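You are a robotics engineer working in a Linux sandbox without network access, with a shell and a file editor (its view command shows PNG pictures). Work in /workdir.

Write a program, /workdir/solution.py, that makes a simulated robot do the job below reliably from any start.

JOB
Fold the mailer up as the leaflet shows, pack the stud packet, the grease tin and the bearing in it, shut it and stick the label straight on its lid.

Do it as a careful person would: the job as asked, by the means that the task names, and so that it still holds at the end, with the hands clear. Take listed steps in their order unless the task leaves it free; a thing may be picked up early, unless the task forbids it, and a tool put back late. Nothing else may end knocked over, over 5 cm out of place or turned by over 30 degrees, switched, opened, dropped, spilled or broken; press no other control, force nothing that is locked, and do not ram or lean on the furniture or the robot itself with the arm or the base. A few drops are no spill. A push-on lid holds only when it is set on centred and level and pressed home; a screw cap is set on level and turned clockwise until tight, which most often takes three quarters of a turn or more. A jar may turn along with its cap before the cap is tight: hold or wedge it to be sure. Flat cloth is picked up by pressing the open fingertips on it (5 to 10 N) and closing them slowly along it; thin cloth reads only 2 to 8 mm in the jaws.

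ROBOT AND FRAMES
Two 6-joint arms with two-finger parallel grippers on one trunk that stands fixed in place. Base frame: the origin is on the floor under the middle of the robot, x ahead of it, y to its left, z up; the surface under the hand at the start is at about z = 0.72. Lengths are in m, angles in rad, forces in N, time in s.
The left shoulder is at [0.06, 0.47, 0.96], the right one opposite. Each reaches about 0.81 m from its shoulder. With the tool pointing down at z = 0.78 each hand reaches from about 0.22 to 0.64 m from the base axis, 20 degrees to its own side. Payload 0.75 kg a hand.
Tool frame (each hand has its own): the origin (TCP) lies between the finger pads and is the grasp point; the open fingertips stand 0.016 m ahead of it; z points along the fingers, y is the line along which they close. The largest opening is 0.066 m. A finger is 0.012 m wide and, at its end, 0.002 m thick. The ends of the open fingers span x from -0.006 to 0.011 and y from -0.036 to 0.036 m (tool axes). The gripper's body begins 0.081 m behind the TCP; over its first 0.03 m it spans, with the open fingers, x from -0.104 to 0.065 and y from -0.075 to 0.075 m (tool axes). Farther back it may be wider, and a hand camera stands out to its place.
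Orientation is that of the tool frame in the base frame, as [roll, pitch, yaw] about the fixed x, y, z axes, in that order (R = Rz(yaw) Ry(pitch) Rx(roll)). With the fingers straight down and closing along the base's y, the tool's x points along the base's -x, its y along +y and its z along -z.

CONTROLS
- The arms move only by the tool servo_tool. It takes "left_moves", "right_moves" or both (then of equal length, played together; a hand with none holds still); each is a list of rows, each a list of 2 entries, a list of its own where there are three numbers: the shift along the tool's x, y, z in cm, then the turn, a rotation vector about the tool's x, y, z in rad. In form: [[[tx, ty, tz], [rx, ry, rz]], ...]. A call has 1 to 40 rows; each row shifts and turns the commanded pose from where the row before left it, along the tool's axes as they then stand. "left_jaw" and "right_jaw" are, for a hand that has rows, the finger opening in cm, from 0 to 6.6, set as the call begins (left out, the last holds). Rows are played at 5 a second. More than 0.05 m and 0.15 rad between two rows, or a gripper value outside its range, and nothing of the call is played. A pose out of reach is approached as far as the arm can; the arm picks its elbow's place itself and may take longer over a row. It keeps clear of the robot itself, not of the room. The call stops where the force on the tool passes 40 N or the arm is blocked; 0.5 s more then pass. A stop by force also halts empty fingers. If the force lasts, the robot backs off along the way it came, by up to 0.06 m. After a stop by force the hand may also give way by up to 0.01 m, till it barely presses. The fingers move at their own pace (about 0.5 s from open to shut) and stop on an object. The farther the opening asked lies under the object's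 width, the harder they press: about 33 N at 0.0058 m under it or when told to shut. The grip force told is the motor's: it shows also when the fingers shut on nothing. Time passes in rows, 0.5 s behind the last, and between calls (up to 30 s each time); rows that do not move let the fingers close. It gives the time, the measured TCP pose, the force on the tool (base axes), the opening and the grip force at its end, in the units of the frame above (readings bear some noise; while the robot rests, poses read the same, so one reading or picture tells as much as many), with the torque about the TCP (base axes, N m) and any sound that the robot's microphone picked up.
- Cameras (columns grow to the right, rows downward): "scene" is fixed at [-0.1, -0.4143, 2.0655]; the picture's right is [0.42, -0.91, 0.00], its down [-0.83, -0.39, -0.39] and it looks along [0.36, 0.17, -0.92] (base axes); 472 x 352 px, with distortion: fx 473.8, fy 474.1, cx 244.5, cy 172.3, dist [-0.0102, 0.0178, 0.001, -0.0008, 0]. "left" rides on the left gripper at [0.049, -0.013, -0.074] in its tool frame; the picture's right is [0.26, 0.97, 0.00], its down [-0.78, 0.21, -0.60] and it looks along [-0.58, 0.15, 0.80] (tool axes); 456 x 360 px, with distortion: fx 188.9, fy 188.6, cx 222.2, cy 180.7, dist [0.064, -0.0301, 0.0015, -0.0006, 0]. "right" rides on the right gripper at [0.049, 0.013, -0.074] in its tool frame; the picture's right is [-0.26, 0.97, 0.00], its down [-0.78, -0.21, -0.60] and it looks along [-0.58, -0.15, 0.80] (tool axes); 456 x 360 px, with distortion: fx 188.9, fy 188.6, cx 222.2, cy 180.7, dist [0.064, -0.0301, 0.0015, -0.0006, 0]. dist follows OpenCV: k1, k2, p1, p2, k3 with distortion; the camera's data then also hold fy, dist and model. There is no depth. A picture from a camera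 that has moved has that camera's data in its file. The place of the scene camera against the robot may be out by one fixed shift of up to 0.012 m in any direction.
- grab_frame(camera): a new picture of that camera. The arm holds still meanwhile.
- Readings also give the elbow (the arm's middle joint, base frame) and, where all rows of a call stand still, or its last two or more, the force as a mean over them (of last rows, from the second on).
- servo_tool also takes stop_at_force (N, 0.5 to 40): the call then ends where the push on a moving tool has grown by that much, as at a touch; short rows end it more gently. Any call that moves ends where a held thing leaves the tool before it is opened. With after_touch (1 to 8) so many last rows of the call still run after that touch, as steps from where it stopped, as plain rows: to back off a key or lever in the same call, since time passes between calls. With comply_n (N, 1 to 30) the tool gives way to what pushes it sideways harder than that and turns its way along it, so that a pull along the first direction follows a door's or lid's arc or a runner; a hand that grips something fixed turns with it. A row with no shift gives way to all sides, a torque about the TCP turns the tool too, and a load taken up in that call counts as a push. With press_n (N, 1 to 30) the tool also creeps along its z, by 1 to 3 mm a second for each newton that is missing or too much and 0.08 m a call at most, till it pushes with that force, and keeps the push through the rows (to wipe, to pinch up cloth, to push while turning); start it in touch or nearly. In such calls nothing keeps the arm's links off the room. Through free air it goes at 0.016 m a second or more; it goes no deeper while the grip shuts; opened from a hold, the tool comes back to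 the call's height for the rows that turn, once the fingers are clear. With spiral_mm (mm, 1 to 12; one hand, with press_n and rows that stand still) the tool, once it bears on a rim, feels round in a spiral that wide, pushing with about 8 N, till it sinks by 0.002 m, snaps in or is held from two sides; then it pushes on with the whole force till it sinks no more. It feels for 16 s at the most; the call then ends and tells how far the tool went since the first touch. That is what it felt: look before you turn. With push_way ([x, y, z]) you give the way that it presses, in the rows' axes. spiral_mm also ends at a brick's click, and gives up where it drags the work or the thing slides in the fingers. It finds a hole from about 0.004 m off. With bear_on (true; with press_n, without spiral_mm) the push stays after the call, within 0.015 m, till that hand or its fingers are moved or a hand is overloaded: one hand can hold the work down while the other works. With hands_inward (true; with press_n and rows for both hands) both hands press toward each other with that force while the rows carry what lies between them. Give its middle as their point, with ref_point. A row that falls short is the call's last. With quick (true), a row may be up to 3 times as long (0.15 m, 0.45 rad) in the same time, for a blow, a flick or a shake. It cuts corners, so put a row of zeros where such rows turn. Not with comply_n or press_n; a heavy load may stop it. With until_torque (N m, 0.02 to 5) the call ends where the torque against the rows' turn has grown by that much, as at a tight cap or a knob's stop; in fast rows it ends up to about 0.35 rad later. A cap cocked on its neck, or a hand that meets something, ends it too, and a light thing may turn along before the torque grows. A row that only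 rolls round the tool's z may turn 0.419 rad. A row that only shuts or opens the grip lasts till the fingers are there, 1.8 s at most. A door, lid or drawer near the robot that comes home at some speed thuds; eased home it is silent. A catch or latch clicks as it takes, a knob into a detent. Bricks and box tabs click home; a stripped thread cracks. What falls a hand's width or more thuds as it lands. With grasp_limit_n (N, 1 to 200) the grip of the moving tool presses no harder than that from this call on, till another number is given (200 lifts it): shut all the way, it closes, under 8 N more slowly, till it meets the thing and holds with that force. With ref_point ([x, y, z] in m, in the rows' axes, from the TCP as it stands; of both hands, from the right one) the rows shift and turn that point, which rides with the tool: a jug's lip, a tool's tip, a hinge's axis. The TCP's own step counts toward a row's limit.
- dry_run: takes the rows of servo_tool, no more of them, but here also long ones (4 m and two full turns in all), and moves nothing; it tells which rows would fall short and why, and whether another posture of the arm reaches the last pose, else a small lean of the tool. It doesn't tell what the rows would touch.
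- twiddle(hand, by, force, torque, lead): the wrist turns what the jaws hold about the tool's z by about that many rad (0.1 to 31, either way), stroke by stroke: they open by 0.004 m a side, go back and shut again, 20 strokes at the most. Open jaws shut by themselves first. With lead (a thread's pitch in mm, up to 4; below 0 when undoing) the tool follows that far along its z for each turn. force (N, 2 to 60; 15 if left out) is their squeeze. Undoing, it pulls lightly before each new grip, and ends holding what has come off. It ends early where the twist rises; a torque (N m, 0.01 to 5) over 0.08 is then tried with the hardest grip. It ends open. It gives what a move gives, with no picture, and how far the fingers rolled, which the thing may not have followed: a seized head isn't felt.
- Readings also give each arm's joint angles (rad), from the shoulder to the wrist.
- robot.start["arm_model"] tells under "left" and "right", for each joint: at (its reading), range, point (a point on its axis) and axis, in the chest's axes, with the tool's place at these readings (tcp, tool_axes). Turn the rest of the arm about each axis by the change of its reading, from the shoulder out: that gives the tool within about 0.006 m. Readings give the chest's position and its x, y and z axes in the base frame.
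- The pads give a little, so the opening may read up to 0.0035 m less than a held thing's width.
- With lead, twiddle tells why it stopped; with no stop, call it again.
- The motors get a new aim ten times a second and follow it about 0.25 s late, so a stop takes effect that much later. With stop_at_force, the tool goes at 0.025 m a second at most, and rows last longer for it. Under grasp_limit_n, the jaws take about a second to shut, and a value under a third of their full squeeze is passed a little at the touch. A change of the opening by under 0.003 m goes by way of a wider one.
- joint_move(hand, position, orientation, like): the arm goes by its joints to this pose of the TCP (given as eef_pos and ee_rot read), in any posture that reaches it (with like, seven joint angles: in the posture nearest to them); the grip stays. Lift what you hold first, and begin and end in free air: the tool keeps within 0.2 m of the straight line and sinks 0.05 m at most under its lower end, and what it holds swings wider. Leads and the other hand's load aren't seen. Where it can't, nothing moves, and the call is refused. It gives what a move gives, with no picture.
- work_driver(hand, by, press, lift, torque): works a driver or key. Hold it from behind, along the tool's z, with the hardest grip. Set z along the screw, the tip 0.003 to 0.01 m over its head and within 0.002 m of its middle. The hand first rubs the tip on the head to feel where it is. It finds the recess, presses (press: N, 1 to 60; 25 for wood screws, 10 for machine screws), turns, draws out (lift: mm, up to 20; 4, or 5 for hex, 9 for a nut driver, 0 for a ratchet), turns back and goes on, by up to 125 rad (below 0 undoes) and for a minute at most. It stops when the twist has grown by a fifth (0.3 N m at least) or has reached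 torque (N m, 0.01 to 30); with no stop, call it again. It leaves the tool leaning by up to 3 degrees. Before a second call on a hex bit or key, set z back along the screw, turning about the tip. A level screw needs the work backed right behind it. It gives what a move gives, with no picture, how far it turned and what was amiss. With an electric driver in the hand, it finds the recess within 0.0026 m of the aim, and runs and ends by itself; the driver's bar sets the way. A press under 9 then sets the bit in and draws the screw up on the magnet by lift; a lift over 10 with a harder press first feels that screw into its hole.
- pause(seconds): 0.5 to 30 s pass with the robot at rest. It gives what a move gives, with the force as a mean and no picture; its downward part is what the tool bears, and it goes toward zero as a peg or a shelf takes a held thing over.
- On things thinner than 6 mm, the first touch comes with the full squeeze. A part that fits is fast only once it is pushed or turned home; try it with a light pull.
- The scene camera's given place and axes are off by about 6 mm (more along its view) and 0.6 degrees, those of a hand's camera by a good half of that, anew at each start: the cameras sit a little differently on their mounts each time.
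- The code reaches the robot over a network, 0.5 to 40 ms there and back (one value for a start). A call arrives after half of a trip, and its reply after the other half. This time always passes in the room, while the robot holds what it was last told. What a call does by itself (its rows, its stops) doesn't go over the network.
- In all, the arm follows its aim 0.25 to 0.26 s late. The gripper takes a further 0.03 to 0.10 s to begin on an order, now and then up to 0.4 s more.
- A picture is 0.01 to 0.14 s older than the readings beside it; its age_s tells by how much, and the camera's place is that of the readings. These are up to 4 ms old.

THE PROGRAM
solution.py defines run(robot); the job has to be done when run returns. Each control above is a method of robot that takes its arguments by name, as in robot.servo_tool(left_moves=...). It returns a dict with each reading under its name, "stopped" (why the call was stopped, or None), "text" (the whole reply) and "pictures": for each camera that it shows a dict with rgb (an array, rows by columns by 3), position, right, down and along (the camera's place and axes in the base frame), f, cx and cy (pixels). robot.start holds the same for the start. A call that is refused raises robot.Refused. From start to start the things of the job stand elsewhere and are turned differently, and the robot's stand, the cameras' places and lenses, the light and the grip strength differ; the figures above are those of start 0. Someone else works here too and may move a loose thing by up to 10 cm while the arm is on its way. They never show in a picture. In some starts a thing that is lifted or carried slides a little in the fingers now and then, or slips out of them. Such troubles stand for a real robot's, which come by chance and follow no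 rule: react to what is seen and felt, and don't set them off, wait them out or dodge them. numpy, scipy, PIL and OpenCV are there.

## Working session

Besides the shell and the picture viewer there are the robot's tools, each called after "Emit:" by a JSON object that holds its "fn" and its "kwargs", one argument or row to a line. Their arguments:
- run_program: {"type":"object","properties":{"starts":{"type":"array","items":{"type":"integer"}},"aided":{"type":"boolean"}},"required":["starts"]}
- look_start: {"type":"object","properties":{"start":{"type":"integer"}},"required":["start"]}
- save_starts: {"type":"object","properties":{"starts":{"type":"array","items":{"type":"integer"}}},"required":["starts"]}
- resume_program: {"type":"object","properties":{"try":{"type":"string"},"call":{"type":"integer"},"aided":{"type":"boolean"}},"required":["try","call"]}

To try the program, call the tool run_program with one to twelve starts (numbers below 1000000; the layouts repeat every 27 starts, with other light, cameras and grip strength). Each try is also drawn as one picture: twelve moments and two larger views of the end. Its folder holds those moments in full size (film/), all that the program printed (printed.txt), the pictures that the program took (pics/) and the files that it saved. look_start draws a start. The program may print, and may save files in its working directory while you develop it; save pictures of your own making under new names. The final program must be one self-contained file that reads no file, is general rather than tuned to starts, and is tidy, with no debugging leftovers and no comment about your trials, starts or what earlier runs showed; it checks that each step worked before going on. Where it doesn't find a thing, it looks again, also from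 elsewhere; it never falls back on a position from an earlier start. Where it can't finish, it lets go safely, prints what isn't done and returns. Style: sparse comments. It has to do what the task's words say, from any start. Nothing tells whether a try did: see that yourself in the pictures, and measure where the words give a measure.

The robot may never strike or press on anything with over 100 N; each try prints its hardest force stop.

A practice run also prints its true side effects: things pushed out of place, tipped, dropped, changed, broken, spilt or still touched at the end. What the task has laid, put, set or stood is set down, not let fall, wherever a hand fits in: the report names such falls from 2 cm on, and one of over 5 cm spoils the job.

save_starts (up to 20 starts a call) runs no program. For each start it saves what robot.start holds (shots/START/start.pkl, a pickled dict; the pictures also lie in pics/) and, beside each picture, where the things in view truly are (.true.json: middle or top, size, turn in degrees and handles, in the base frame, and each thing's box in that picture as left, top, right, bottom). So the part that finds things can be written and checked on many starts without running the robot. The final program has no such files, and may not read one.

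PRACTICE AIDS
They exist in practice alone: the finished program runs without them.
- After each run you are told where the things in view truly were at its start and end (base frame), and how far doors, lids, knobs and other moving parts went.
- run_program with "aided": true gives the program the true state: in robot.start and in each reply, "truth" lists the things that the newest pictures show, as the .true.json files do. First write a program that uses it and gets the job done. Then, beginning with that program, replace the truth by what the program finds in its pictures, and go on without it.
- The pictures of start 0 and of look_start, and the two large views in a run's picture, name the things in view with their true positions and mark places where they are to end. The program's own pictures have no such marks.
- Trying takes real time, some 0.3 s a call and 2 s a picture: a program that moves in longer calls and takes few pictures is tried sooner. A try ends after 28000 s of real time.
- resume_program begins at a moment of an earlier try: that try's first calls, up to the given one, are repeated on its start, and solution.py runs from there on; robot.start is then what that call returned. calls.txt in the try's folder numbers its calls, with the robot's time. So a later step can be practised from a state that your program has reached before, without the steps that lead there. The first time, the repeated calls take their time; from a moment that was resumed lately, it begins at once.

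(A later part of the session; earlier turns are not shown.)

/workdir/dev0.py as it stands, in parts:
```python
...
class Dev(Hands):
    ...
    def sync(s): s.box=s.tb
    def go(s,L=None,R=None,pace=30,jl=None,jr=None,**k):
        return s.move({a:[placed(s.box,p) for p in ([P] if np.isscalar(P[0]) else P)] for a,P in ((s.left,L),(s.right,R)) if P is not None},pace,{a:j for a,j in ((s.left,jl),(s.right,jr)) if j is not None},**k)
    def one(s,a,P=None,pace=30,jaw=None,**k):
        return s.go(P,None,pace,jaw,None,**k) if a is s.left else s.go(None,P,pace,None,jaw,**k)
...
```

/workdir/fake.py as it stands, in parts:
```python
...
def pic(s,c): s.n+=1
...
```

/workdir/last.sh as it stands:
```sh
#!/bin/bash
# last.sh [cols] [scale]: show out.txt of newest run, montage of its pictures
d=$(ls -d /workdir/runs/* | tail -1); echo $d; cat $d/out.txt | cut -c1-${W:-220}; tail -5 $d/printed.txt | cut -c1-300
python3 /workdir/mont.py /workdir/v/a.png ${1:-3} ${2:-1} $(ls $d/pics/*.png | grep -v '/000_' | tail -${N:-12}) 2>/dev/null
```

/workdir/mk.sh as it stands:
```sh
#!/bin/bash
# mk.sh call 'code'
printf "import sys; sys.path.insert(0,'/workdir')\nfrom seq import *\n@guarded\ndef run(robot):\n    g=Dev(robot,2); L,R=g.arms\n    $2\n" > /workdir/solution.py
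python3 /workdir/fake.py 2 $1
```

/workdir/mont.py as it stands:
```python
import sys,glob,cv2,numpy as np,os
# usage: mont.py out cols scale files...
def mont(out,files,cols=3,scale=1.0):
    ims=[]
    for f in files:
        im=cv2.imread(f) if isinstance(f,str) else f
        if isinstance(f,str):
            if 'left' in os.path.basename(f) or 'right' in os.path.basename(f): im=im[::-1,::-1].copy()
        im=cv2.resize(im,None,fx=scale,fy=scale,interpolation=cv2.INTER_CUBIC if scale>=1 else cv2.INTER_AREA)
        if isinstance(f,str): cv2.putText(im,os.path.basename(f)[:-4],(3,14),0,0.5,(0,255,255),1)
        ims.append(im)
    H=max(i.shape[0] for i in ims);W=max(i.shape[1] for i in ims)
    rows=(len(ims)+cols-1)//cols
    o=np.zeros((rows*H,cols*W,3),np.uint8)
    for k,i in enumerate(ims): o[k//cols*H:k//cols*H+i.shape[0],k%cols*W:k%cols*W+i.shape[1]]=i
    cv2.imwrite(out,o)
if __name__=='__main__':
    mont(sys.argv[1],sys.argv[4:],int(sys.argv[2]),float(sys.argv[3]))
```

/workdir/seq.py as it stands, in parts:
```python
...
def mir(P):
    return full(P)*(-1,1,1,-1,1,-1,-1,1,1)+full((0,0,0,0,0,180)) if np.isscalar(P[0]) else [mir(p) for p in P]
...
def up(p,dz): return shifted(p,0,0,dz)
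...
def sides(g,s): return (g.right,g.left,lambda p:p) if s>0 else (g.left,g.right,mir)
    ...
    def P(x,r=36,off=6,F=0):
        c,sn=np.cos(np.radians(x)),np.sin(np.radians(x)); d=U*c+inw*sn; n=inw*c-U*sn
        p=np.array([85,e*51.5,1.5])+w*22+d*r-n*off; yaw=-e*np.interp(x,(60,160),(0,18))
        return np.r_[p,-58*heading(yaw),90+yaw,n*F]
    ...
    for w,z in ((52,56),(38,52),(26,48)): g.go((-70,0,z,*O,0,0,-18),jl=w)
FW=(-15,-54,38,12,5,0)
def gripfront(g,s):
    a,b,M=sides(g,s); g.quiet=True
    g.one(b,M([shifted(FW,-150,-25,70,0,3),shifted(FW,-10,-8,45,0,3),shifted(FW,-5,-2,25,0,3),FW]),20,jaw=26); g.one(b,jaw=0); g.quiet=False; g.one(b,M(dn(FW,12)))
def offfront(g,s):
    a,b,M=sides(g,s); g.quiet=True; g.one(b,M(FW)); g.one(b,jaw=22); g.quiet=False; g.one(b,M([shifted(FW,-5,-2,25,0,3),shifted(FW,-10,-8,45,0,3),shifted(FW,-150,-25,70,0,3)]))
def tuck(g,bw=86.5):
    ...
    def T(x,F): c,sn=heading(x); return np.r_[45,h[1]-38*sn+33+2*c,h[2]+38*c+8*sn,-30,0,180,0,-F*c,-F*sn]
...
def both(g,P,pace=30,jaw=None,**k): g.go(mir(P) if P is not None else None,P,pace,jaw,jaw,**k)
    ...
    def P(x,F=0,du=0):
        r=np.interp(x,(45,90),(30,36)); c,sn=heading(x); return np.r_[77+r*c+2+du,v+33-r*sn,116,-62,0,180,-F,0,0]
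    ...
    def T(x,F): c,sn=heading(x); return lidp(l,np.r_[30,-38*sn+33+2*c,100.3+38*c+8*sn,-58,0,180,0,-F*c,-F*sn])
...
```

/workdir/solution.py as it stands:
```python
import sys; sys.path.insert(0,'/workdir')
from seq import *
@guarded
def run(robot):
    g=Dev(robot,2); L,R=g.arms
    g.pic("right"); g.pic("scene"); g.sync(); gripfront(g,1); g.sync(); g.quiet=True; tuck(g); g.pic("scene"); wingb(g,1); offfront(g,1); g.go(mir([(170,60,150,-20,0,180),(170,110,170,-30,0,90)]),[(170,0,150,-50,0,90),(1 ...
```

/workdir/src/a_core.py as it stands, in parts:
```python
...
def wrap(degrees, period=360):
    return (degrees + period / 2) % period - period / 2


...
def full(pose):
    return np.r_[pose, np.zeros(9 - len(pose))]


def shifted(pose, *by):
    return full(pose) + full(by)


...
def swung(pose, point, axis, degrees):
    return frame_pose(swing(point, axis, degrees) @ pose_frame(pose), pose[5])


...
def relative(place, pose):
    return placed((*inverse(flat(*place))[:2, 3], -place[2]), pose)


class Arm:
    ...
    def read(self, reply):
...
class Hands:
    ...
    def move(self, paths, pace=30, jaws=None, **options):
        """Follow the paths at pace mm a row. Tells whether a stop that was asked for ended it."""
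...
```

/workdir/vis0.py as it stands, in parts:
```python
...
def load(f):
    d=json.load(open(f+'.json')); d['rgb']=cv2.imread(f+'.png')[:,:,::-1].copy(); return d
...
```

Emit:
{"fn": "resume_program", "kwargs": {
  "try": "042_start2",
  "call": 174,
  "aided": true
}}

```text
start 2: the program ran to its end; ended at 455 s after 35 calls; force stops 0; side effects: none; picture: runs/049_start2/film.png
truly, at the start (base frame, m): mailer middle [0.304, -0.015, 0.721], turned -96.0 degrees; stud packet middle [0.252, 0.296, 0.728], turned -146.0 degrees; mailer inside top [0.308, -0.015, 0.723], turned -96.0 degrees; grease tin middle [0.475, 0.259, 0.728], turned -122.0 degrees; bearing middle [0.42, 0.137, 0.728], turned 145.0 degrees; label middle [0.411, -0.496, 0.795], turned -84.0 degrees; mailer right back ear middle [0.373, -0.131, 0.721], turned to 0.0 degrees (shut 90.0, open 0.0); mailer right lid wing middle [0.455, -0.131, 0.721], turned to 0.0 degrees (shut 90.0, open 0.0); mailer right wall top middle [0.288, -0.167, 0.721], turned to -0.0 degrees (shut 90.0, open 0.0); mailer right inner wall middle [0.284, -0.2, 0.721], turned to -0.0 degrees (shut 90.0, open 0.0); mailer right outer wall middle [0.291, -0.133, 0.721], turned to -0.0 degrees (shut 90.0, open 0.0); mailer back wall middle [0.386, -0.024, 0.721], turned to -0.0 degrees (shut 90.0, open 0.0); mailer left inner wall middle [0.324, 0.17, 0.721], turned to -0.0 degrees (shut 90.0, open 0.0); mailer lid middle [0.466, -0.032, 0.721], turned to -0.0 degrees (shut 90.0, open 0.0); mailer left wall top middle [0.321, 0.137, 0.721], turned to -0.0 degrees (shut 90.0, open 0.0); mailer right front ear middle [0.213, -0.113, 0.721], turned to -0.0 degrees (shut 90.0, open 0.0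)
truly, at the end (base frame, m): mailer middle [0.458, 0.319, 0.73], turned -71.0 degrees; stud packet middle [0.252, 0.257, 0.728], turned -160.0 degrees; mailer inside top [0.461, 0.321, 0.732], turned -71.0 degrees; label middle [0.411, -0.496, 0.795], turned -84.0 degrees; mailer left wall top middle [0.421, 0.397, 0.79], turned to 85.8 degrees (shut 90.0, open 0.0); mailer left lid wing middle [0.459, 0.425, 0.848], turned to -2.5 degrees (shut 90.0, open 0.0); mailer left outer wall middle [0.424, 0.401, 0.76], turned to 89.5 degrees (shut 90.0, open 0.0); mailer left inner wall middle [0.427, 0.395, 0.761], turned to 93.5 degrees (shut 90.0, open 0.0); spacer bush middle [0.358, 0.5, 0.731], turned -90.0 degrees; mailer tuck flap middle [0.458, 0.319, 0.893], turned to 90.3 degrees (shut 90.0, open 0.0); mailer lid middle [0.49, 0.33, 0.848], turned to -0.7 degrees (shut 90.0, open 0.0); spacer bush middle [0.358, 0.57, 0.731], turned -90.0 degrees; mailer front wall middle [0.402, 0.3, 0.751], turned to 84.3 degrees (shut 90.0, open 0.0); punch plate middle [0.258, 0.51, 0.746], turned -90.0 degrees; mailer back wall middle [0.501, 0.334, 0.768], turned to 89.7 degrees (shut 90.0, open 0.0); mailer right wall top middle [0.476, 0.235, 0.79], turned to 86.7 degrees (shut 90.0, open 0.0)
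truly, parts that move: mailer right back ear turns from 90 (shut) to 0 (open) degrees: 0 at the start, 0 to 0 on the way, 0 at the end; mailer right lid wing turns from 90 (shut) to 0 (open) degrees: 0 at the start, -14.4 to 3.3 on the way, -1.1 at the end; mailer right wall top turns from 90 (shut) to 0 (open) degrees: -0 at the start, -0 to 87.3 on the way, 86.7 at the end; mailer right inner wall turns from 90 (shut) to 0 (open) degrees: -0 at the start, -0 to 92.6 on the way, 92.6 at the end; mailer right outer wall turns from 90 (shut) to 0 (open) degrees: -0 at the start, -0 to 89.5 on the way, 89.5 at the end; mailer back wall turns from 90 (shut) to 0 (open) degrees: -0 at the start, -0 to 91.3 on the way, 89.7 at the end; mailer left inner wall turns from 90 (shut) to 0 (open) degrees: -0 at the start, -0 to 93.5 on the way, 93.5 at the end; mailer lid turns from 90 (shut) to 0 (open) degrees: -0 at the start, -10.2 to 6.7 on the way, -0.7 at the end
```

```bash
cd /workdir && N=6 ./last.sh 3 1
```

```text
/workdir/runs/049_start2
resumed at 174 (0.1 -0.1 -0.3 0.2 -0.3 -0.1 0.0)
  pic 175 right fw=87 liw=93 llw=-2 low=90 lwt=86 rlw=3 row=90 rwt=87
  pic 176 scene riw=92
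#179 L(-15 -54 38) e(3 -1 -2) F(-5 -3 15) o2 M(0 0 0)t2 bw=86  
  pic 191 scene M(-3 6 2) bw=83 fw=84 rlw=-2 tf=90
#193 R(100 13 100) e(-4 -8 -1) F(-2 4 -3) M(-3 6 2)t5 bw=91 fw=89 tf=88  
#194 R(49 40 100) e(4 9 3) F(4 -2 2) M(-3 6 1) fw=84 l=-4  
#195 M(-3 6 1)  
#196 R(146 44 110) e(1 2 -2) F(-2 2 -4) M(-2 6 1) l=-1  
#199 L(-165 -79 108) e(2 0 0) F(3 3 -3) o22 M(-172 -33 2)t7 tf=70  
#200 L(-170 110 170) e(2 0 0) F(-1 -4 0) o22 R(170 -73 110) e(1 3 1) F(-3 2 -1) M(-267 143 56)t10  
#203 R(15 -54 38) e(4 -1 -12) F(-1 0 1) M(-267 143 56)t10  
  pic 204 scene M(-267 143 56)t10
#206 L(-100 13 100) e(1 -5 -2) F(-1 0 0) M(-14 -20 -18)t9 bw=90 tf=90  
#207 L(-49 40 100) e(-1 6 -1) F(-3 0 1) M(-22 -10 -36)t9  
#208 M(-22 -10 -36)t9  
#209 L(-146 44 110) e(0 -2 -2) F(1 1 -4) M(-22 -10 -36)t9  
EXC Failed("the right hand can't reach [353. 127.  38.   0.  12. 111.   0.   0.  -7.]") [('run', 66), ('run', 6), ('offfront', 101), ('one', 42), ('go', 40), ('move', 234), ('plan', 226)]
```

View /workdir/v/a.png

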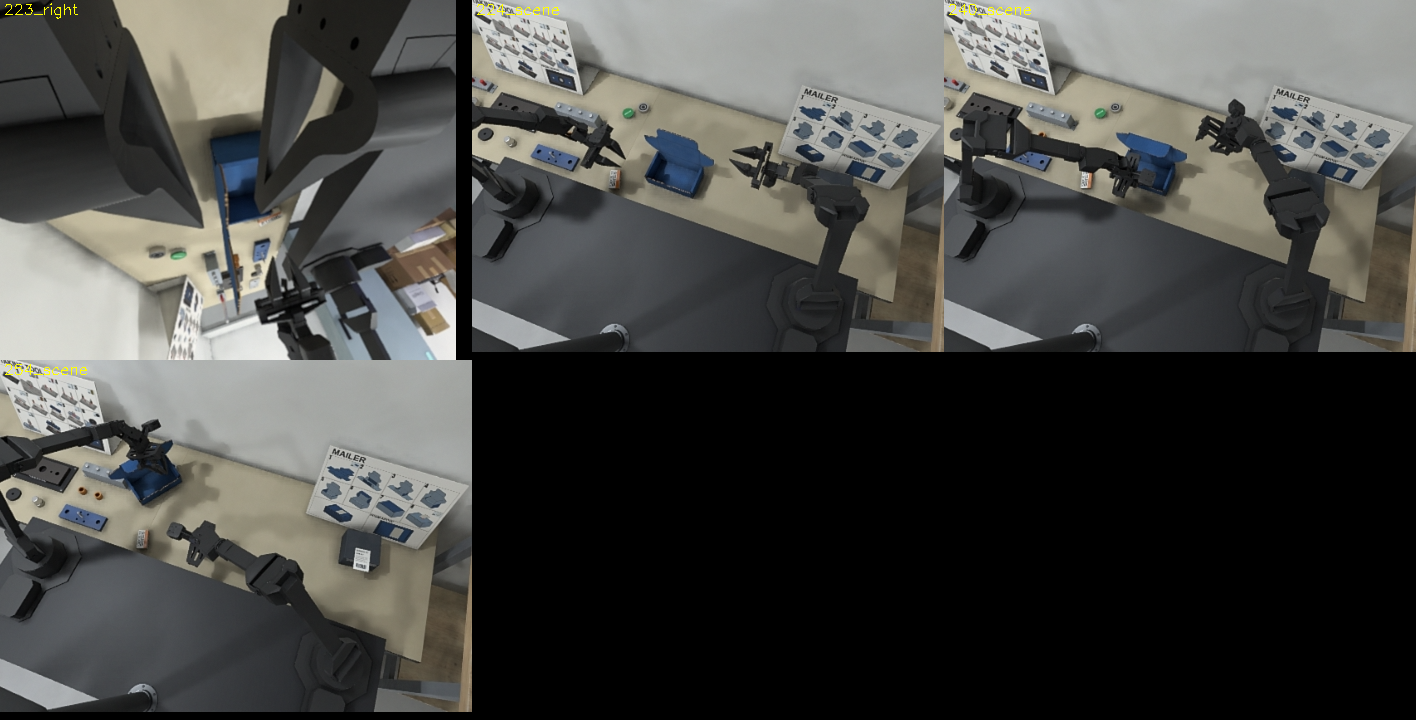

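```bash
cd /workdir
python3 - <<'E'
s=open('seq.py').read()
s=s.replace("FW=(-15,-54,38,12,5,0)","FW=(-30,-53,38,35,0,0)")
s=s.replace("M([shifted(FW,-150,-25,70,0,3),shifted(FW,-10,-8,45,0,3),shifted(FW,-5,-2,25,0,3),FW]),20,jaw=26)","M([shifted(FW,-50,0,70),FW]),15,jaw=30)")
s=s.replace("M([shifted(FW,-5,-2,25,0,3),shifted(FW,-10,-8,45,0,3),shifted(FW,-150,-25,70,0,3)])","M([shifted(FW,-35,0,40),shifted(FW,-130,0,70)])")
s+='''
def wingc(g,s):
    a,b,M=sides(g,s); P=lambda u,v,Fu=0,Fv=0:np.r_[u,v+33,110,-62,0,180,Fu,Fv,0]
    g.quiet=True; g.one(a,M([up(P(175,60),20),P(160,92),P(108,92)]),20,jaw=66); g.quiet=False
    for ps in ([P(108,62),P(107,42,-1,-4),P(103,27,-3,-4)],[P(94,20,-5,-3),P(79,20,-6,0)],[P(60,28,-5,2),P(46,33,-3,2)]): g.one(a,M(ps),8)
    g.one(a,M((42,54,110,-62,0,180)),jaw=0)
def offwing(g,s):
    a,b,M=sides(g,s); g.one(a,M((50,36,110,-62,0,180)),8,jaw=66); g.one(a,M((180,36,120,-62,0,180)),15)
'''
open('seq.py','w').write(s)
E
./mk.sh 174 'g.pic("right"); g.pic("scene"); g.sync(); gripfront(g,1); g.sync(); g.quiet=True; tuck(g); g.pic("scene"); wingc(g,1); offfront(g,1); g.pic("scene"); wingc(g,-1); offwing(g,-1); offwing(g,1); g.go(mir((170,60,170,-50,0,180)),(200,0,110,-70,0,180)); g.pic("scene"); g.pic("right"); g.sync(); shutc(g); g.pic("right"); g.pic("scene")'
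```

```text
dry ok
```

Emit:
{"fn": "resume_program", "kwargs": {
  "try": "042_start2",
  "call": 174,
  "aided": true
}}

```text
start 2: the program ran to its end; ended at 462 s after 56 calls; force stops 0; side effects: none; picture: runs/050_start2/film.png
truly, at the start (base frame, m): mailer middle [0.304, -0.015, 0.721], turned -96.0 degrees; stud packet middle [0.252, 0.296, 0.728], turned -146.0 degrees; mailer inside top [0.308, -0.015, 0.723], turned -96.0 degrees; grease tin middle [0.475, 0.259, 0.728], turned -122.0 degrees; bearing middle [0.42, 0.137, 0.728], turned 145.0 degrees; label middle [0.411, -0.496, 0.795], turned -84.0 degrees; mailer right back ear middle [0.373, -0.131, 0.721], turned to 0.0 degrees (shut 90.0, open 0.0); mailer right lid wing middle [0.455, -0.131, 0.721], turned to 0.0 degrees (shut 90.0, open 0.0); mailer right wall top middle [0.288, -0.167, 0.721], turned to -0.0 degrees (shut 90.0, open 0.0); mailer right inner wall middle [0.284, -0.2, 0.721], turned to -0.0 degrees (shut 90.0, open 0.0); mailer right outer wall middle [0.291, -0.133, 0.721], turned to -0.0 degrees (shut 90.0, open 0.0); mailer back wall middle [0.386, -0.024, 0.721], turned to -0.0 degrees (shut 90.0, open 0.0); mailer left inner wall middle [0.324, 0.17, 0.721], turned to -0.0 degrees (shut 90.0, open 0.0); mailer lid middle [0.466, -0.032, 0.721], turned to -0.0 degrees (shut 90.0, open 0.0); mailer left wall top middle [0.321, 0.137, 0.721], turned to -0.0 degrees (shut 90.0, open 0.0); mailer right front ear middle [0.213, -0.113, 0.721], turned to -0.0 degrees (shut 90.0, open 0.0)
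truly, at the end (base frame, m): mailer middle [0.335, 0.06, 0.721], turned -91.0 degrees; stud packet middle [0.252, 0.257, 0.728], turned -160.0 degrees; mailer inside top [0.339, 0.06, 0.723], turned -91.0 degrees; grease tin middle [0.525, 0.334, 0.728], turned -32.0 degrees; bearing middle [0.57, 0.287, 0.728], turned -125.0 degrees; mailer left wall top middle [0.337, 0.146, 0.783], turned to 85.8 degrees (shut 90.0, open 0.0); mailer left outer wall middle [0.337, 0.149, 0.752], turned to 89.6 degrees (shut 90.0, open 0.0); mailer left inner wall middle [0.337, 0.142, 0.753], turned to 93.5 degrees (shut 90.0, open 0.0); mailer right wall top middle [0.333, -0.025, 0.783], turned to 87.0 degrees (shut 90.0, open 0.0); mailer right outer wall middle [0.333, -0.028, 0.752], turned to 89.5 degrees (shut 90.0, open 0.0); mailer right lid wing middle [0.329, -0.011, 0.781], turned to 103.2 degrees (shut 90.0, open 0.0); mailer right inner wall middle [0.333, -0.021, 0.753], turned to 92.4 degrees (shut 90.0, open 0.0); mailer lid middle [0.339, 0.06, 0.801], turned to 66.7 degrees (shut 90.0, open 0.0); mailer tuck flap middle [0.289, 0.062, 0.793], turned to 104.3 degrees (shut 90.0, open 0.0); mailer front wall middle [0.283, 0.062, 0.752], turned to 88.7 degrees (shut 90.0, open 0.0); mailer back wall middle [0.386, 0.059, 0.752], turned to 91.3 degrees (shut 90.0, open 0.0)
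truly, parts that move: mailer right back ear turns from 90 (shut) to 0 (open) degrees: 0 at the start, 0 to 89.4 on the way, 89.4 at the end; mailer right lid wing turns from 90 (shut) to 0 (open) degrees: 0 at the start, -15.8 to 172 on the way, 103.2 at the end; mailer right wall top turns from 90 (shut) to 0 (open) degrees: -0 at the start, -0 to 87.3 on the way, 87 at the end; mailer right inner wall turns from 90 (shut) to 0 (open) degrees: -0 at the start, -0 to 92.4 on the way, 92.4 at the end; mailer right outer wall turns from 90 (shut) to 0 (open) degrees: -0 at the start, -0 to 89.6 on the way, 89.5 at the end; mailer back wall turns from 90 (shut) to 0 (open) degrees: -0 at the start, -0 to 91.3 on the way, 91.3 at the end; mailer left inner wall turns from 90 (shut) to 0 (open) degrees: -0 at the start, -0 to 93.5 on the way, 93.5 at the end; mailer lid turns from 90 (shut) to 0 (open) degrees: -0 at the start, -3.3 to 91.5 on the way, 66.7 at the end
```

```bash
cd /workdir && N=6 ./last.sh 3 1
```

```text
/workdir/runs/050_start2
resumed at 174 (0.1 -0.1 -0.3 0.2 -0.3 -0.1 0.0)
  pic 175 right fw=87 liw=93 llw=-2 low=90 lwt=86 rlw=3 row=90 rwt=87
  pic 176 scene riw=92
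#179 L(-30 -53 38) e(3 2 -1) F(-3 0 14) o2 M(1 2 -1) bw=86  
  pic 191 scene M(-1 2 2) bw=83 rlw=-3
#193 R(103 60 110) e(-1 -4 -2) F(-1 5 -3) M(-1 2 2)t3 bw=91 fw=91 l=6 rlw=42 tf=91  
#194 R(79 53 110) e(-3 -3 2) F(6 -3 2) M(-1 2 2)t3 l=-2 rlw=92  
#195 R(46 66 110) e(2 5 3) F(6 -4 2) M(-1 2 2)t1 bw=84 l=-3 rlw=135  
#196 R(42 54 110) e(3 6 1) F(-2 4 0) o6 fw=89 l=5 rlw=172  
#199 L(-160 -53 108) e(2 -2 -1) F(2 3 -2) o22 M(-4 1 -1)  
  pic 200 scene M(-4 1 -1)
#202 L(-103 60 110) e(1 -2 -4) F(-1 5 -3) M(-6 -10 2) llw=50  
#203 L(-79 53 110) e(4 -2 0) F(-4 -3 1) M(-5 -7 2) llw=108  
#204 L(-46 66 110) e(1 2 1) F(-3 -4 1) M(-6 1 -2) llw=150  
#205 L(-42 54 110) e(0 0 -2) F(1 4 -1) o8 M(-7 0 -2) llw=172  
#206 L(-50 36 110) e(1 -1 -2) F(2 4 -4) M(-7 0 -2) llw=91  
#207 L(-180 36 120) e(0 -1 -3) F(1 4 -3) M(-7 1 -2)  
#208 R(50 36 110) e(2 4 -1) F(-2 4 -3) M(-10 2 -1) l=1 rlw=104  
#209 R(180 36 120) e(2 2 0) F(-2 3 -3) M(-10 2 -1)  
#210 L(-170 60 170) e(1 -1 -1) F(1 0 -3) R(200 0 110) e(1 1 -2) F(-1 1 2) M(-10 2 -1)  
  pic 211 scene M(-10 2 -1)
  pic 212 right M(-10 2 -1) lbe=90 rbe=89
#213 L(-8 74 162) e(4 -1 0) F(-2 -7 1)   
#214 L(-8 40 137) e(0 -6 -11) F(3 6 -2) M(-1 -4 1) bw=87 l=6 tf=109  
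#215 L(-8 36 130) e(1 -10 -3) F(-1 2 8) o54 M(0 -9 2)t1 l=11 tf=116  
  pic 216 right M(0 -9 2)t1
#217 L(-8 13 120) e(3 -8 -3) F(2 2 7) o55 M(1 -7 2) l=29  
#218 L(-8 -4 103) e(3 -6 -3) F(2 1 4) o54 M(1 -6 2) l=49  
#219 L(-8 -10 93) e(3 -4 -3) F(3 2 1) o54 M(1 -5 2) l=59  
#220 L(-8 -13 85) e(2 -4 -2) F(2 3 1) o53 M(0 -3 2) l=65  
#221 L(-8 -15 78) e(2 -4 -3) F(0 1 7) o53 M(0 -3 2) l=73  
#222 L(-8 -21 89) e(-1 2 -5) F(-1 0 7) M(0 -3 2) bw=91 l=70 tf=103  
  pic 223 right M(0 -3 2)
#224 L(-8 -23 81) e(-3 -4 -10) F(0 1 9) M(0 -3 2) l=91 tf=92  
#225 L(-8 -24 73) e(0 -3 -2) F(-2 -2 18) M(0 -3 2)  
#226 L(-8 -24 73) e(0 -3 -3) F(-2 -3 27) M(0 -3 2)  
#227 L(-8 -24 93) e(1 -2 -3) F(1 3 -3) M(0 -3 2) l=67 tf=104  
#228 L(-138 -24 153) e(0 -1 -2) F(1 2 -2) M(0 -3 2)  
  pic 229 right M(0 -3 2)
  pic 230 scene M(0 -3 2)
```

View /workdir/v/a.png

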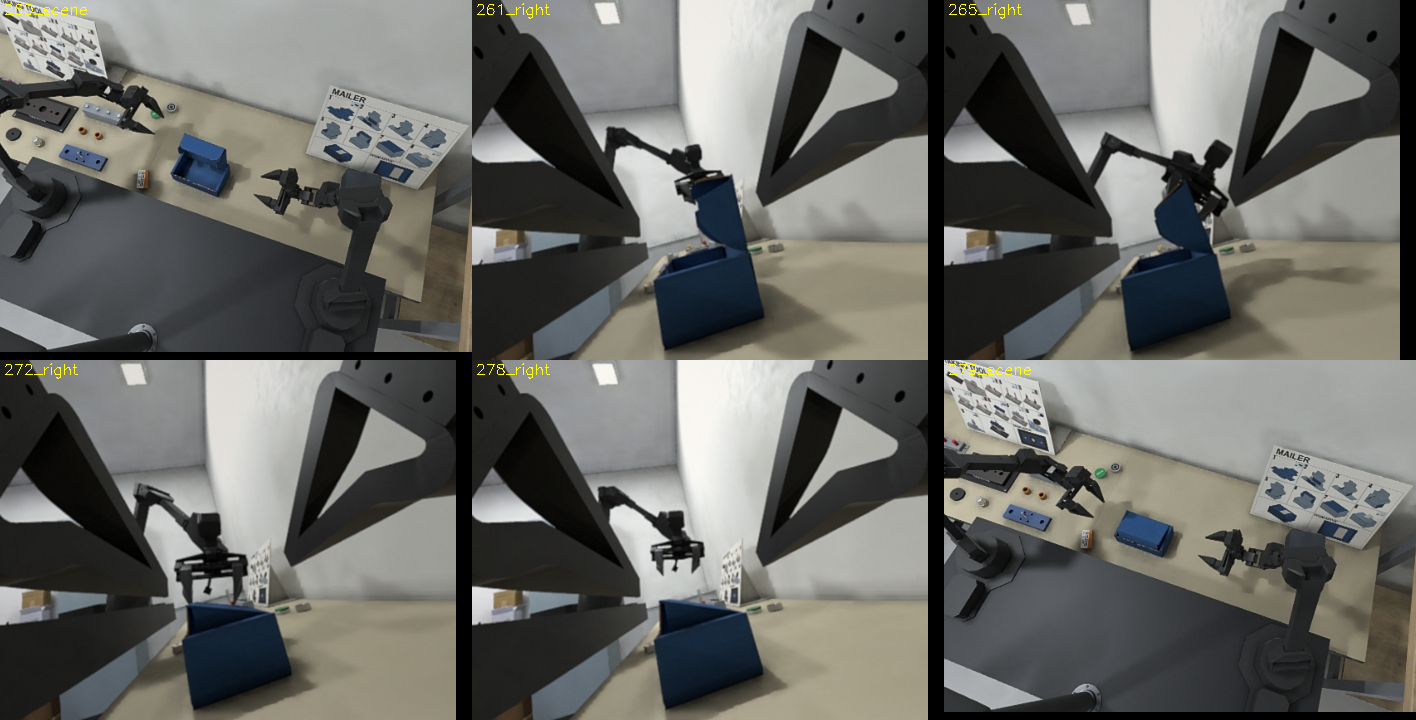

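```bash
cd /workdir
ls v | head -80; python3 - <<'E'
import json,glob
for s in (0,1,2,3,4,5):
  for f in glob.glob(f'shots/{s}/pics/*.true.json'):
    d=json.load(open(f)); d=d if isinstance(d,list) else d['things']
    for t in d:
        if ('label' in t['name'] or 'feeder' in t['name']) and (s==2 or 'right' in f): print(s,f[-18:],t)
E
```

```text
a.png
all0.png
all1.png
all2.png
b.png
r0.png
s0.png
0 00_right.true.json {'name': 'label', 'centre': [0.34, -0.428, 0.795], 'size': [0.05, 0.075, 0.0], 'yaw': -114.0, 'tilt': 0, 'foot_top_z': [0.795, 0.796], 'box': [124, 57, 161, 115]}
0 00_right.true.json {'name': 'label feeder', 'centre': [0.381, -0.447, 0.757], 'size': [0.12, 0.118, 0.075], 'yaw': -114.0, 'tilt': 0, 'foot_top_z': [0.72, 0.795], 'box': [105, 69, 190, 151]}
1 00_right.true.json {'name': 'label', 'centre': [0.251, -0.434, 0.795], 'size': [0.05, 0.075, 0.0], 'yaw': -124.0, 'tilt': 0, 'foot_top_z': [0.795, 0.796]}
2 00_scene.true.json {'name': 'label', 'centre': [0.411, -0.496, 0.795], 'size': [0.05, 0.075, 0.0], 'yaw': -84.0, 'tilt': 0, 'foot_top_z': [0.795, 0.796], 'box': [354, 188, 371, 209]}
2 00_right.true.json {'name': 'label', 'centre': [0.411, -0.496, 0.795], 'size': [0.05, 0.075, 0.0], 'yaw': -84.0, 'tilt': 0, 'foot_top_z': [0.795, 0.796], 'box': [17, 141, 77, 188]}
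2 000_left.true.json {'name': 'label', 'centre': [0.411, -0.496, 0.795], 'size': [0.05, 0.075, 0.0], 'yaw': -84.0, 'tilt': 0, 'foot_top_z': [0.795, 0.796]}
3 00_right.true.json {'name': 'label', 'centre': [0.25, -0.481, 0.795], 'size': [0.05, 0.075, 0.0], 'yaw': -111.0, 'tilt': 0, 'foot_top_z': [0.795, 0.796], 'box': [-22, -15, 16, 18]}
4 00_right.true.json {'name': 'label', 'centre': [0.331, -0.43, 0.795], 'size': [0.05, 0.075, 0.0], 'yaw': -107.0, 'tilt': 0, 'foot_top_z': [0.795, 0.796], 'box': [1, 120, 59, 163]}
5 00_right.true.json {'name': 'label', 'centre': [0.344, -0.453, 0.795], 'size': [0.05, 0.075, 0.0], 'yaw': -81.0, 'tilt': 0, 'foot_top_z': [0.795, 0.796], 'box': [55, 22, 125, 102]}
5 00_right.true.json {'name': 'label feeder', 'centre': [0.389, -0.447, 0.757], 'size': [0.12, 0.118, 0.075], 'yaw': -81.0, 'tilt': 0, 'foot_top_z': [0.72, 0.795], 'box': [59, 34, 185, 148]}
```

```bash
cd /workdir && cat >> seq.py <<'E'
def tuckc(g,top=125):
    h=np.array([0,61.3,162.4]); p=full((40,h[1]+2,h[2]+36,-85,0,0)); P=[p]
    for t in np.linspace(0,top,13)[1:]:
        q=swung(p,h,U,t); q[5]=P[-1][5]+wrap(q[5]-P[-1][5]); P.append(q)
    g.go(R=[shifted(p,100),p],pace=15,jr=40); g.go(jr=0)
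    g.go(R=P[1:]); g.go(R=P[11:6:-1]); g.go(jr=24); g.go(R=[shifted(P[7],130),(175,93,150,-62,0,180)],pace=15)
WP=lambda u,v,Fu=0,Fv=0:np.r_[u,v+33,110,-62,0,180,Fu,Fv,0]
def wings(g):
    P=WP; come=[up(P(175,60),20),P(160,92),P(108,92)]; sweep=[P(108,62),P(107,42,-1,-4),P(103,27,-3,-4),P(94,20,-5,-3),P(79,20,-6,0),P(60,28,-5,2),P(46,33,-3,2)]
    g.go(R=come,pace=20,jr=66); g.go(R=sweep,pace=8); g.go(R=P(42,13),jr=32); offfront(g,1); g.go(mir(come),pace=20,jl=66)
    g.go(R=P(42,23),jr=0); g.go(mir(sweep),pace=8); g.go(mir(P(42,23)),P(42,13),jl=0,jr=40)
    both(g,P(50,3),8,jaw=66); both(g,up(P(180,3),10),15)
def pack(g):
    L,R=g.arms; O=(0,8,-90)
    for n,w,at,to in (('grease tin',45,(22,-2),None),('bearing',42,(10,-23),(22,-19)),('stud packet',36,(-29,-2),None)):
        t=g.T[n]; p=np.array(t['centre'][:2])*1000; sp=wrap(t['yaw'],180) if w==36 else 45
        g.quiet=True; g.move({L:[(*p,90,0,0,sp),(*p,6,0,0,sp)]},20,{L:66}); g.quiet=False; g.move({},jaws={L:0}); g.move({L:[(*p,100,0,0,sp),(360,260,130,0,0,sp),(360,260,130,0,0,-180)]})
        g.go([(-150,-70,130,*O),(at[0],-70,110,*O),(at[0],-50,75,0,20,-90),(at[0],-22,70,0,20,-90),(at[0],-20,30,0,15,-90),(*at,10,*O)]+([(*to,10,*O)] if to else []),pace=15)
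        g.go(jl=w+6); at=to or at
        if w==45: g.go([(*at,28,*O),(22,-34,28,*O)],pace=10); g.go([(22,-34,10,*O),(22,7,10,0,14,-90),(22,-10,12,*O)],pace=8,jl=24)
        g.go([(at[0],-20,35,0,15,-90),(at[0],-25,72,0,20,-90),(at[0],-70,80,*O),(at[0],-70,110,*O),(-150,-70,130,*O)],pace=15); g.move({L:[(360,260,130,0,0,-180),(360,260,130,0,0,0)]}); g.pic('scene')
        print(n,[f(relative(g.tb,np.r_[np.array(g.T[k]['centre'])*1000-(0,0,720),0,0,g.T[k]['yaw']])[[0,1,2,5]]) for k in ('grease tin','bearing','stud packet')]); g.sync()
E
./mk.sh 174 'g.pic("right"); g.pic("scene"); g.sync(); gripfront(g,1); g.sync(); tuckc(g); wings(g); g.go(mir((200,0,170,-20,0,180)),(200,0,110,-70,0,180)); g.pic("scene"); g.pic("right"); g.sync(); print(g.T["stud packet"]); pack(g); g.go(mir((170,60,170,-50,0,180))); shutc(g); g.pic("right"); g.pic("left"); g.pic("scene"); g.call("pause",seconds=10)'
```

```text
{'name': 'stud packet', 'centre': [0.252, 0.257, 0.728], 'size': [0.07, 0.036, 0.016], 'yaw': -160.0, 'tilt': 0, 'foot_top_z': [0.72, 0.736]}
grease tin ['(-286 186 8 59)', '(-240 232 8 -34)', '(-205 -86 8 -69)']
bearing ['(-286 186 8 59)', '(-240 232 8 -34)', '(-205 -86 8 -69)']
stud packet ['(-286 186 8 59)', '(-240 232 8 -34)', '(-205 -86 8 -69)']
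dry ok
```

```bash
cd /workdir && python3 - <<'E'
s=open('seq.py').read()
s=s.replace("g.go([(-150,-70,130,*O),(at[0],-70,110,*O),(at[0],-50,75,0,20,-90),(at[0],-22,70,0,20,-90),(at[0],-20,30,0,15,-90),(*at,10,*O)]","v=-11 if w==36 else -20; way=[(-150,-60,120,0,20,-90),(at[0],-60,110,0,28,-90),(at[0],v-3,90,0,30,-90),(at[0],v,52,0,28,-90),(at[0],min(at[1],v+4),32,0,18,-90)]\n        g.go(way+[(*at,10,*O)]")
s=s.replace("g.go([(at[0],-20,35,0,15,-90),(at[0],-25,72,0,20,-90),(at[0],-70,80,*O),(at[0],-70,110,*O),(-150,-70,130,*O)],pace=15)","g.go([(at[0],min(at[1],-5),24,*O)]+way[::-1],pace=15)")
open('seq.py','w').write(s)
E
sed -i 's/gripfront(g,1); g.sync();/gripfront(g,1); g.go(FW); g.box=np.array([385,100,-90.]); g.go([up(FW,1),dn(FW,12)],(180,63,198,-85,0,0),pace=12); g.sync();/' solution.py; python3 fake.py 2 174
```

```text
{'name': 'stud packet', 'centre': [0.252, 0.257, 0.728], 'size': [0.07, 0.036, 0.016], 'yaw': -160.0, 'tilt': 0, 'foot_top_z': [0.72, 0.736]}
grease tin ['(-286 186 8 59)', '(-240 232 8 -34)', '(-205 -86 8 -69)']
bearing ['(-286 186 8 59)', '(-240 232 8 -34)', '(-205 -86 8 -69)']
stud packet ['(-286 186 8 59)', '(-240 232 8 -34)', '(-205 -86 8 -69)']
dry ok
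```

Emit:
{"fn": "resume_program", "kwargs": {
  "try": "042_start2",
  "call": 174,
  "aided": true
}}

```text
start 2: the program ran to its end; ended at 449 s after 33 calls; force stops 0; side effects: kit grease is still touched; kit box flap is still touched; kit box left dust is still touched; picture: runs/051_start2/film.png
truly, at the start (base frame, m): mailer middle [0.304, -0.015, 0.721], turned -96.0 degrees; stud packet middle [0.252, 0.296, 0.728], turned -146.0 degrees; mailer inside top [0.308, -0.015, 0.723], turned -96.0 degrees; grease tin middle [0.475, 0.259, 0.728], turned -122.0 degrees; bearing middle [0.42, 0.137, 0.728], turned 145.0 degrees; label middle [0.411, -0.496, 0.795], turned -84.0 degrees; mailer right back ear middle [0.373, -0.131, 0.721], turned to 0.0 degrees (shut 90.0, open 0.0); mailer right lid wing middle [0.455, -0.131, 0.721], turned to 0.0 degrees (shut 90.0, open 0.0); mailer right wall top middle [0.288, -0.167, 0.721], turned to -0.0 degrees (shut 90.0, open 0.0); mailer right inner wall middle [0.284, -0.2, 0.721], turned to -0.0 degrees (shut 90.0, open 0.0); mailer right outer wall middle [0.291, -0.133, 0.721], turned to -0.0 degrees (shut 90.0, open 0.0); mailer back wall middle [0.386, -0.024, 0.721], turned to -0.0 degrees (shut 90.0, open 0.0); mailer left inner wall middle [0.324, 0.17, 0.721], turned to -0.0 degrees (shut 90.0, open 0.0); mailer lid middle [0.466, -0.032, 0.721], turned to -0.0 degrees (shut 90.0, open 0.0); mailer left wall top middle [0.321, 0.137, 0.721], turned to -0.0 degrees (shut 90.0, open 0.0); mailer right front ear middle [0.213, -0.113, 0.721], turned to -0.0 degrees (shut 90.0, open 0.0)
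truly, at the end (base frame, m): mailer middle [0.374, -0.018, 0.722], turned 9.0 degrees; stud packet middle [0.252, 0.257, 0.728], turned -160.0 degrees; mailer inside top [0.373, -0.014, 0.723], turned 9.0 degrees; bearing middle [0.57, 0.287, 0.728], turned -125.0 degrees; mailer left lid wing middle [0.269, 0.008, 0.832], turned to 8.5 degrees (shut 90.0, open 0.0); mailer lid middle [0.367, 0.027, 0.832], turned to 4.5 degrees (shut 90.0, open 0.0); mailer back wall middle [0.366, 0.033, 0.752], turned to 91.2 degrees (shut 90.0, open 0.0); mailer front wall middle [0.382, -0.068, 0.752], turned to 90.1 degrees (shut 90.0, open 0.0); mailer left wall top middle [0.29, -0.031, 0.783], turned to 85.8 degrees (shut 90.0, open 0.0); mailer left inner wall middle [0.294, -0.031, 0.753], turned to 93.5 degrees (shut 90.0, open 0.0); mailer left outer wall middle [0.287, -0.032, 0.752], turned to 89.6 degrees (shut 90.0, open 0.0); mailer tuck flap middle [0.372, -0.004, 0.883], turned to 82.2 degrees (shut 90.0, open 0.0); mailer right wall top middle [0.458, -0.004, 0.783], turned to 86.9 degrees (shut 90.0, open 0.0); mailer right lid wing middle [0.452, 0.019, 0.83], turned to 75.3 degrees (shut 90.0, open 0.0); mailer right inner wall middle [0.454, -0.004, 0.753], turned to 92.4 degrees (shut 90.0, open 0.0); mailer right outer wall middle [0.461, -0.003, 0.752], turned to 89.6 degrees (shut 90.0, open 0.0)
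truly, parts that move: mailer right back ear turns from 90 (shut) to 0 (open) degrees: 0 at the start, 0 to 0 on the way, 0 at the end; mailer right lid wing turns from 90 (shut) to 0 (open) degrees: 0 at the start, -5.2 to 138.7 on the way, 75.3 at the end; mailer right wall top turns from 90 (shut) to 0 (open) degrees: -0 at the start, -0 to 87.3 on the way, 86.9 at the end; mailer right inner wall turns from 90 (shut) to 0 (open) degrees: -0 at the start, -0 to 92.4 on the way, 92.4 at the end; mailer right outer wall turns from 90 (shut) to 0 (open) degrees: -0 at the start, -0 to 89.6 on the way, 89.6 at the end; mailer back wall turns from 90 (shut) to 0 (open) degrees: -0 at the start, -0 to 91.2 on the way, 91.2 at the end; mailer left inner wall turns from 90 (shut) to 0 (open) degrees: -0 at the start, -0 to 93.5 on the way, 93.5 at the end; mailer lid turns from 90 (shut) to 0 (open) degrees: -0 at the start, -3 to 5.4 on the way, 4.5 at the end
```

```bash
cd /workdir && N=6 ./last.sh 3 1
```

```text
/workdir/runs/051_start2
resumed at 174 (0.1 -0.1 -0.3 0.2 -0.3 -0.1 0.0)
  pic 175 right fw=87 liw=93 llw=-2 low=90 lwt=86 rlw=3 row=90 rwt=87
  pic 176 scene riw=92
#179 L(-30 -53 38) e(3 2 -1) F(-5 0 16) o2 M(0 2 -1) bw=86  
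#180 L(-30 -53 38) e(3 2 -1) F(0 0 2) o2 M(1 2 0)  
#181 L(-30 -53 38) e(3 -2 -1) F(-4 -5 18) o2 R(180 63 198) e(1 3 -1) F(2 -4 2) o30 M(1 -2 -1) fw=89  
#182 R(40 63 198) e(1 2 0) F(4 -4 1) o40   
#183 R(40 63 198) e(1 3 0) F(4 -5 2) o2 tf=4  
#184 R(40 31 143) e(0 -1 -2) F(2 -5 2) o2 M(-1 2 1) bw=84 l=5 rlw=-5 tf=123  
#185 R(40 27 175) e(0 1 -3) F(0 1 0) o2 M(-1 2 1) rlw=0 tf=74  
#186 R(40 27 175) e(0 1 -2) F(0 0 -2) o24 M(-1 2 1) l=1 tf=66  
#187 R(175 93 150) e(0 3 0) F(2 -4 1) o24 M(-1 2 1)  
#188 R(108 125 110) e(0 3 2) F(4 -6 1) M(-1 3 1)  
#189 R(46 66 110) e(0 4 3) F(5 -4 1) M(-1 3 1)t1 fw=91 l=-3 rlw=136 tf=62  
#190 R(42 46 110) e(3 4 -4) F(-4 6 -4) o32 M(-1 3 1) l=3 rlw=139  
#193 L(-160 -53 108) e(1 -1 -1) F(1 5 -2) o22 M(-43 -1 -3) l=1 rlw=82  
#194 L(-108 125 110) e(1 0 -2) F(-1 -5 2) M(-45 -2 -3) llw=2 rlw=78  
#195 R(42 56 110) e(0 3 0) F(5 -5 3) M(-45 -2 -2) rlw=76  
#196 L(-46 66 110) e(3 1 1) F(-1 -4 2) M(-23 -47 21)  
#197 L(-42 56 110) e(0 -1 -3) F(1 4 -2) R(42 46 110) e(1 3 -4) F(-4 4 -2) o40 M(-22 -52 23)  
#198 L(-50 36 110) e(0 -1 -4) F(2 4 -3) R(50 36 110) e(1 4 -3) F(-3 5 -3) M(-21 -62 28)  
#199 L(-180 36 120) e(0 -2 -2) F(0 3 -3) R(180 36 120) e(0 3 -3) F(-3 5 -3) M(-21 -62 29)  
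#200 L(-200 0 170) e(0 0 -1) F(0 1 -3) R(200 0 110) e(0 2 -1) F(-1 1 2) M(-21 -62 29)  
  pic 201 scene M(-21 -62 29)
  pic 202 right M(-21 -62 29) lbe=90
{'name': 'stud packet', 'centre': [0.252, 0.257, 0.728], 'size': [0.07, 0.036, 0.016], 'yaw': -160.0, 'tilt': 0, 'foot_top_z': [0.72, 0.736]}
#204 L(-92 280 6) e(1 0 0) F(-2 -2 2) o43   
#205 L(-104 100 130) e(0 0 -1) F(4 2 -2) o43   
#206 L(-104 100 130) e(-1 -1 -1) F(1 0 -2) o43   
#207 L(22 -2 10) e(10 -27 68) F(-1 -1 17) o43 M(148 -18 71) bw=91 llw=8 l=4 tf=82  {'left hand out of reach, approached as far as the arm can': "row 30 (row 30: the arm would meet the robot's body; short by 0.013 m and 0
EXC Failed('a hand fell short of its aim') [('run', 66), ('run', 6), ('pack', 213), ('go', 40), ('move', 250)]
```

View /workdir/v/a.png

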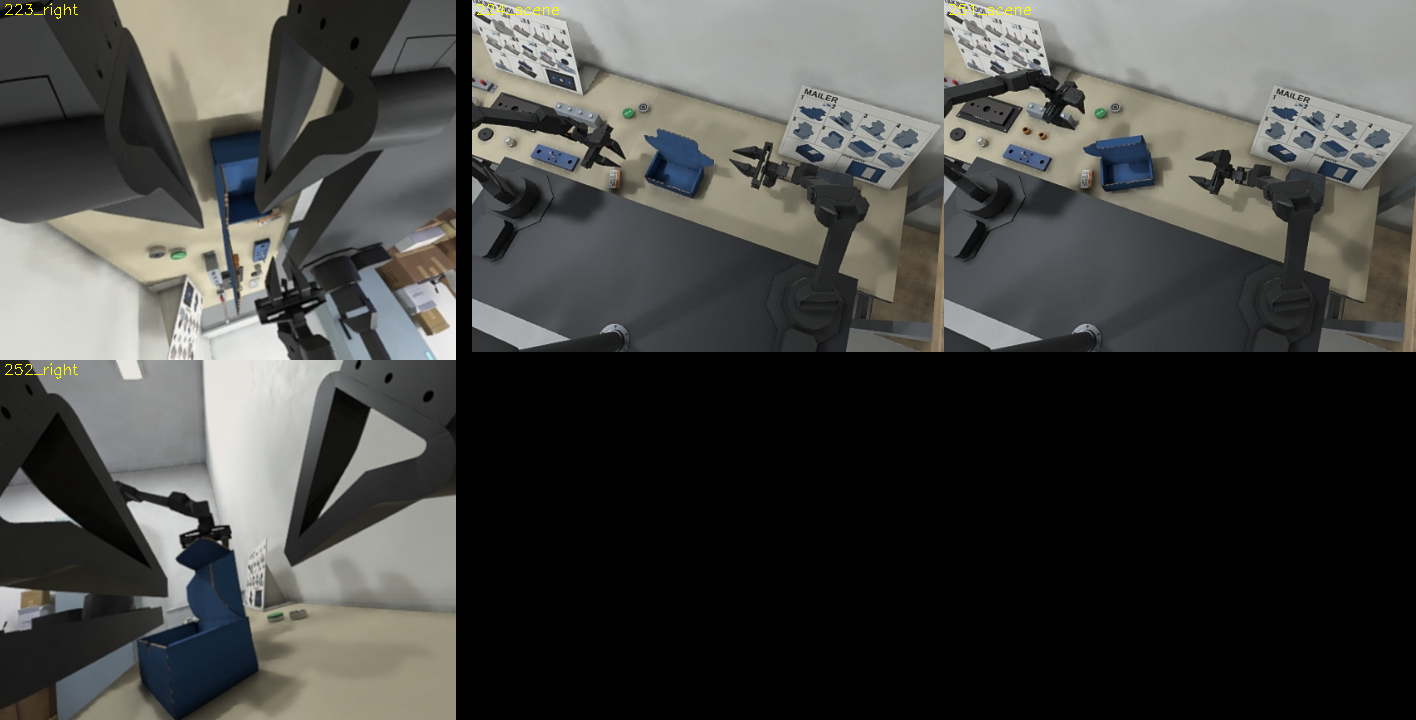

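```bash
cd /workdir && sed -i 's/g.go(R=P(42,13),jr=32)/g.go(R=P(40,18),jr=16)/; s/g.go(mir(P(42,23)),P(42,13),jl=0,jr=40)/g.go(mir(P(42,23)),P(42,18),jl=0,jr=20)/' seq.py; python3 fake.py 2 174 | tail -1
```

```text
dry ok
```

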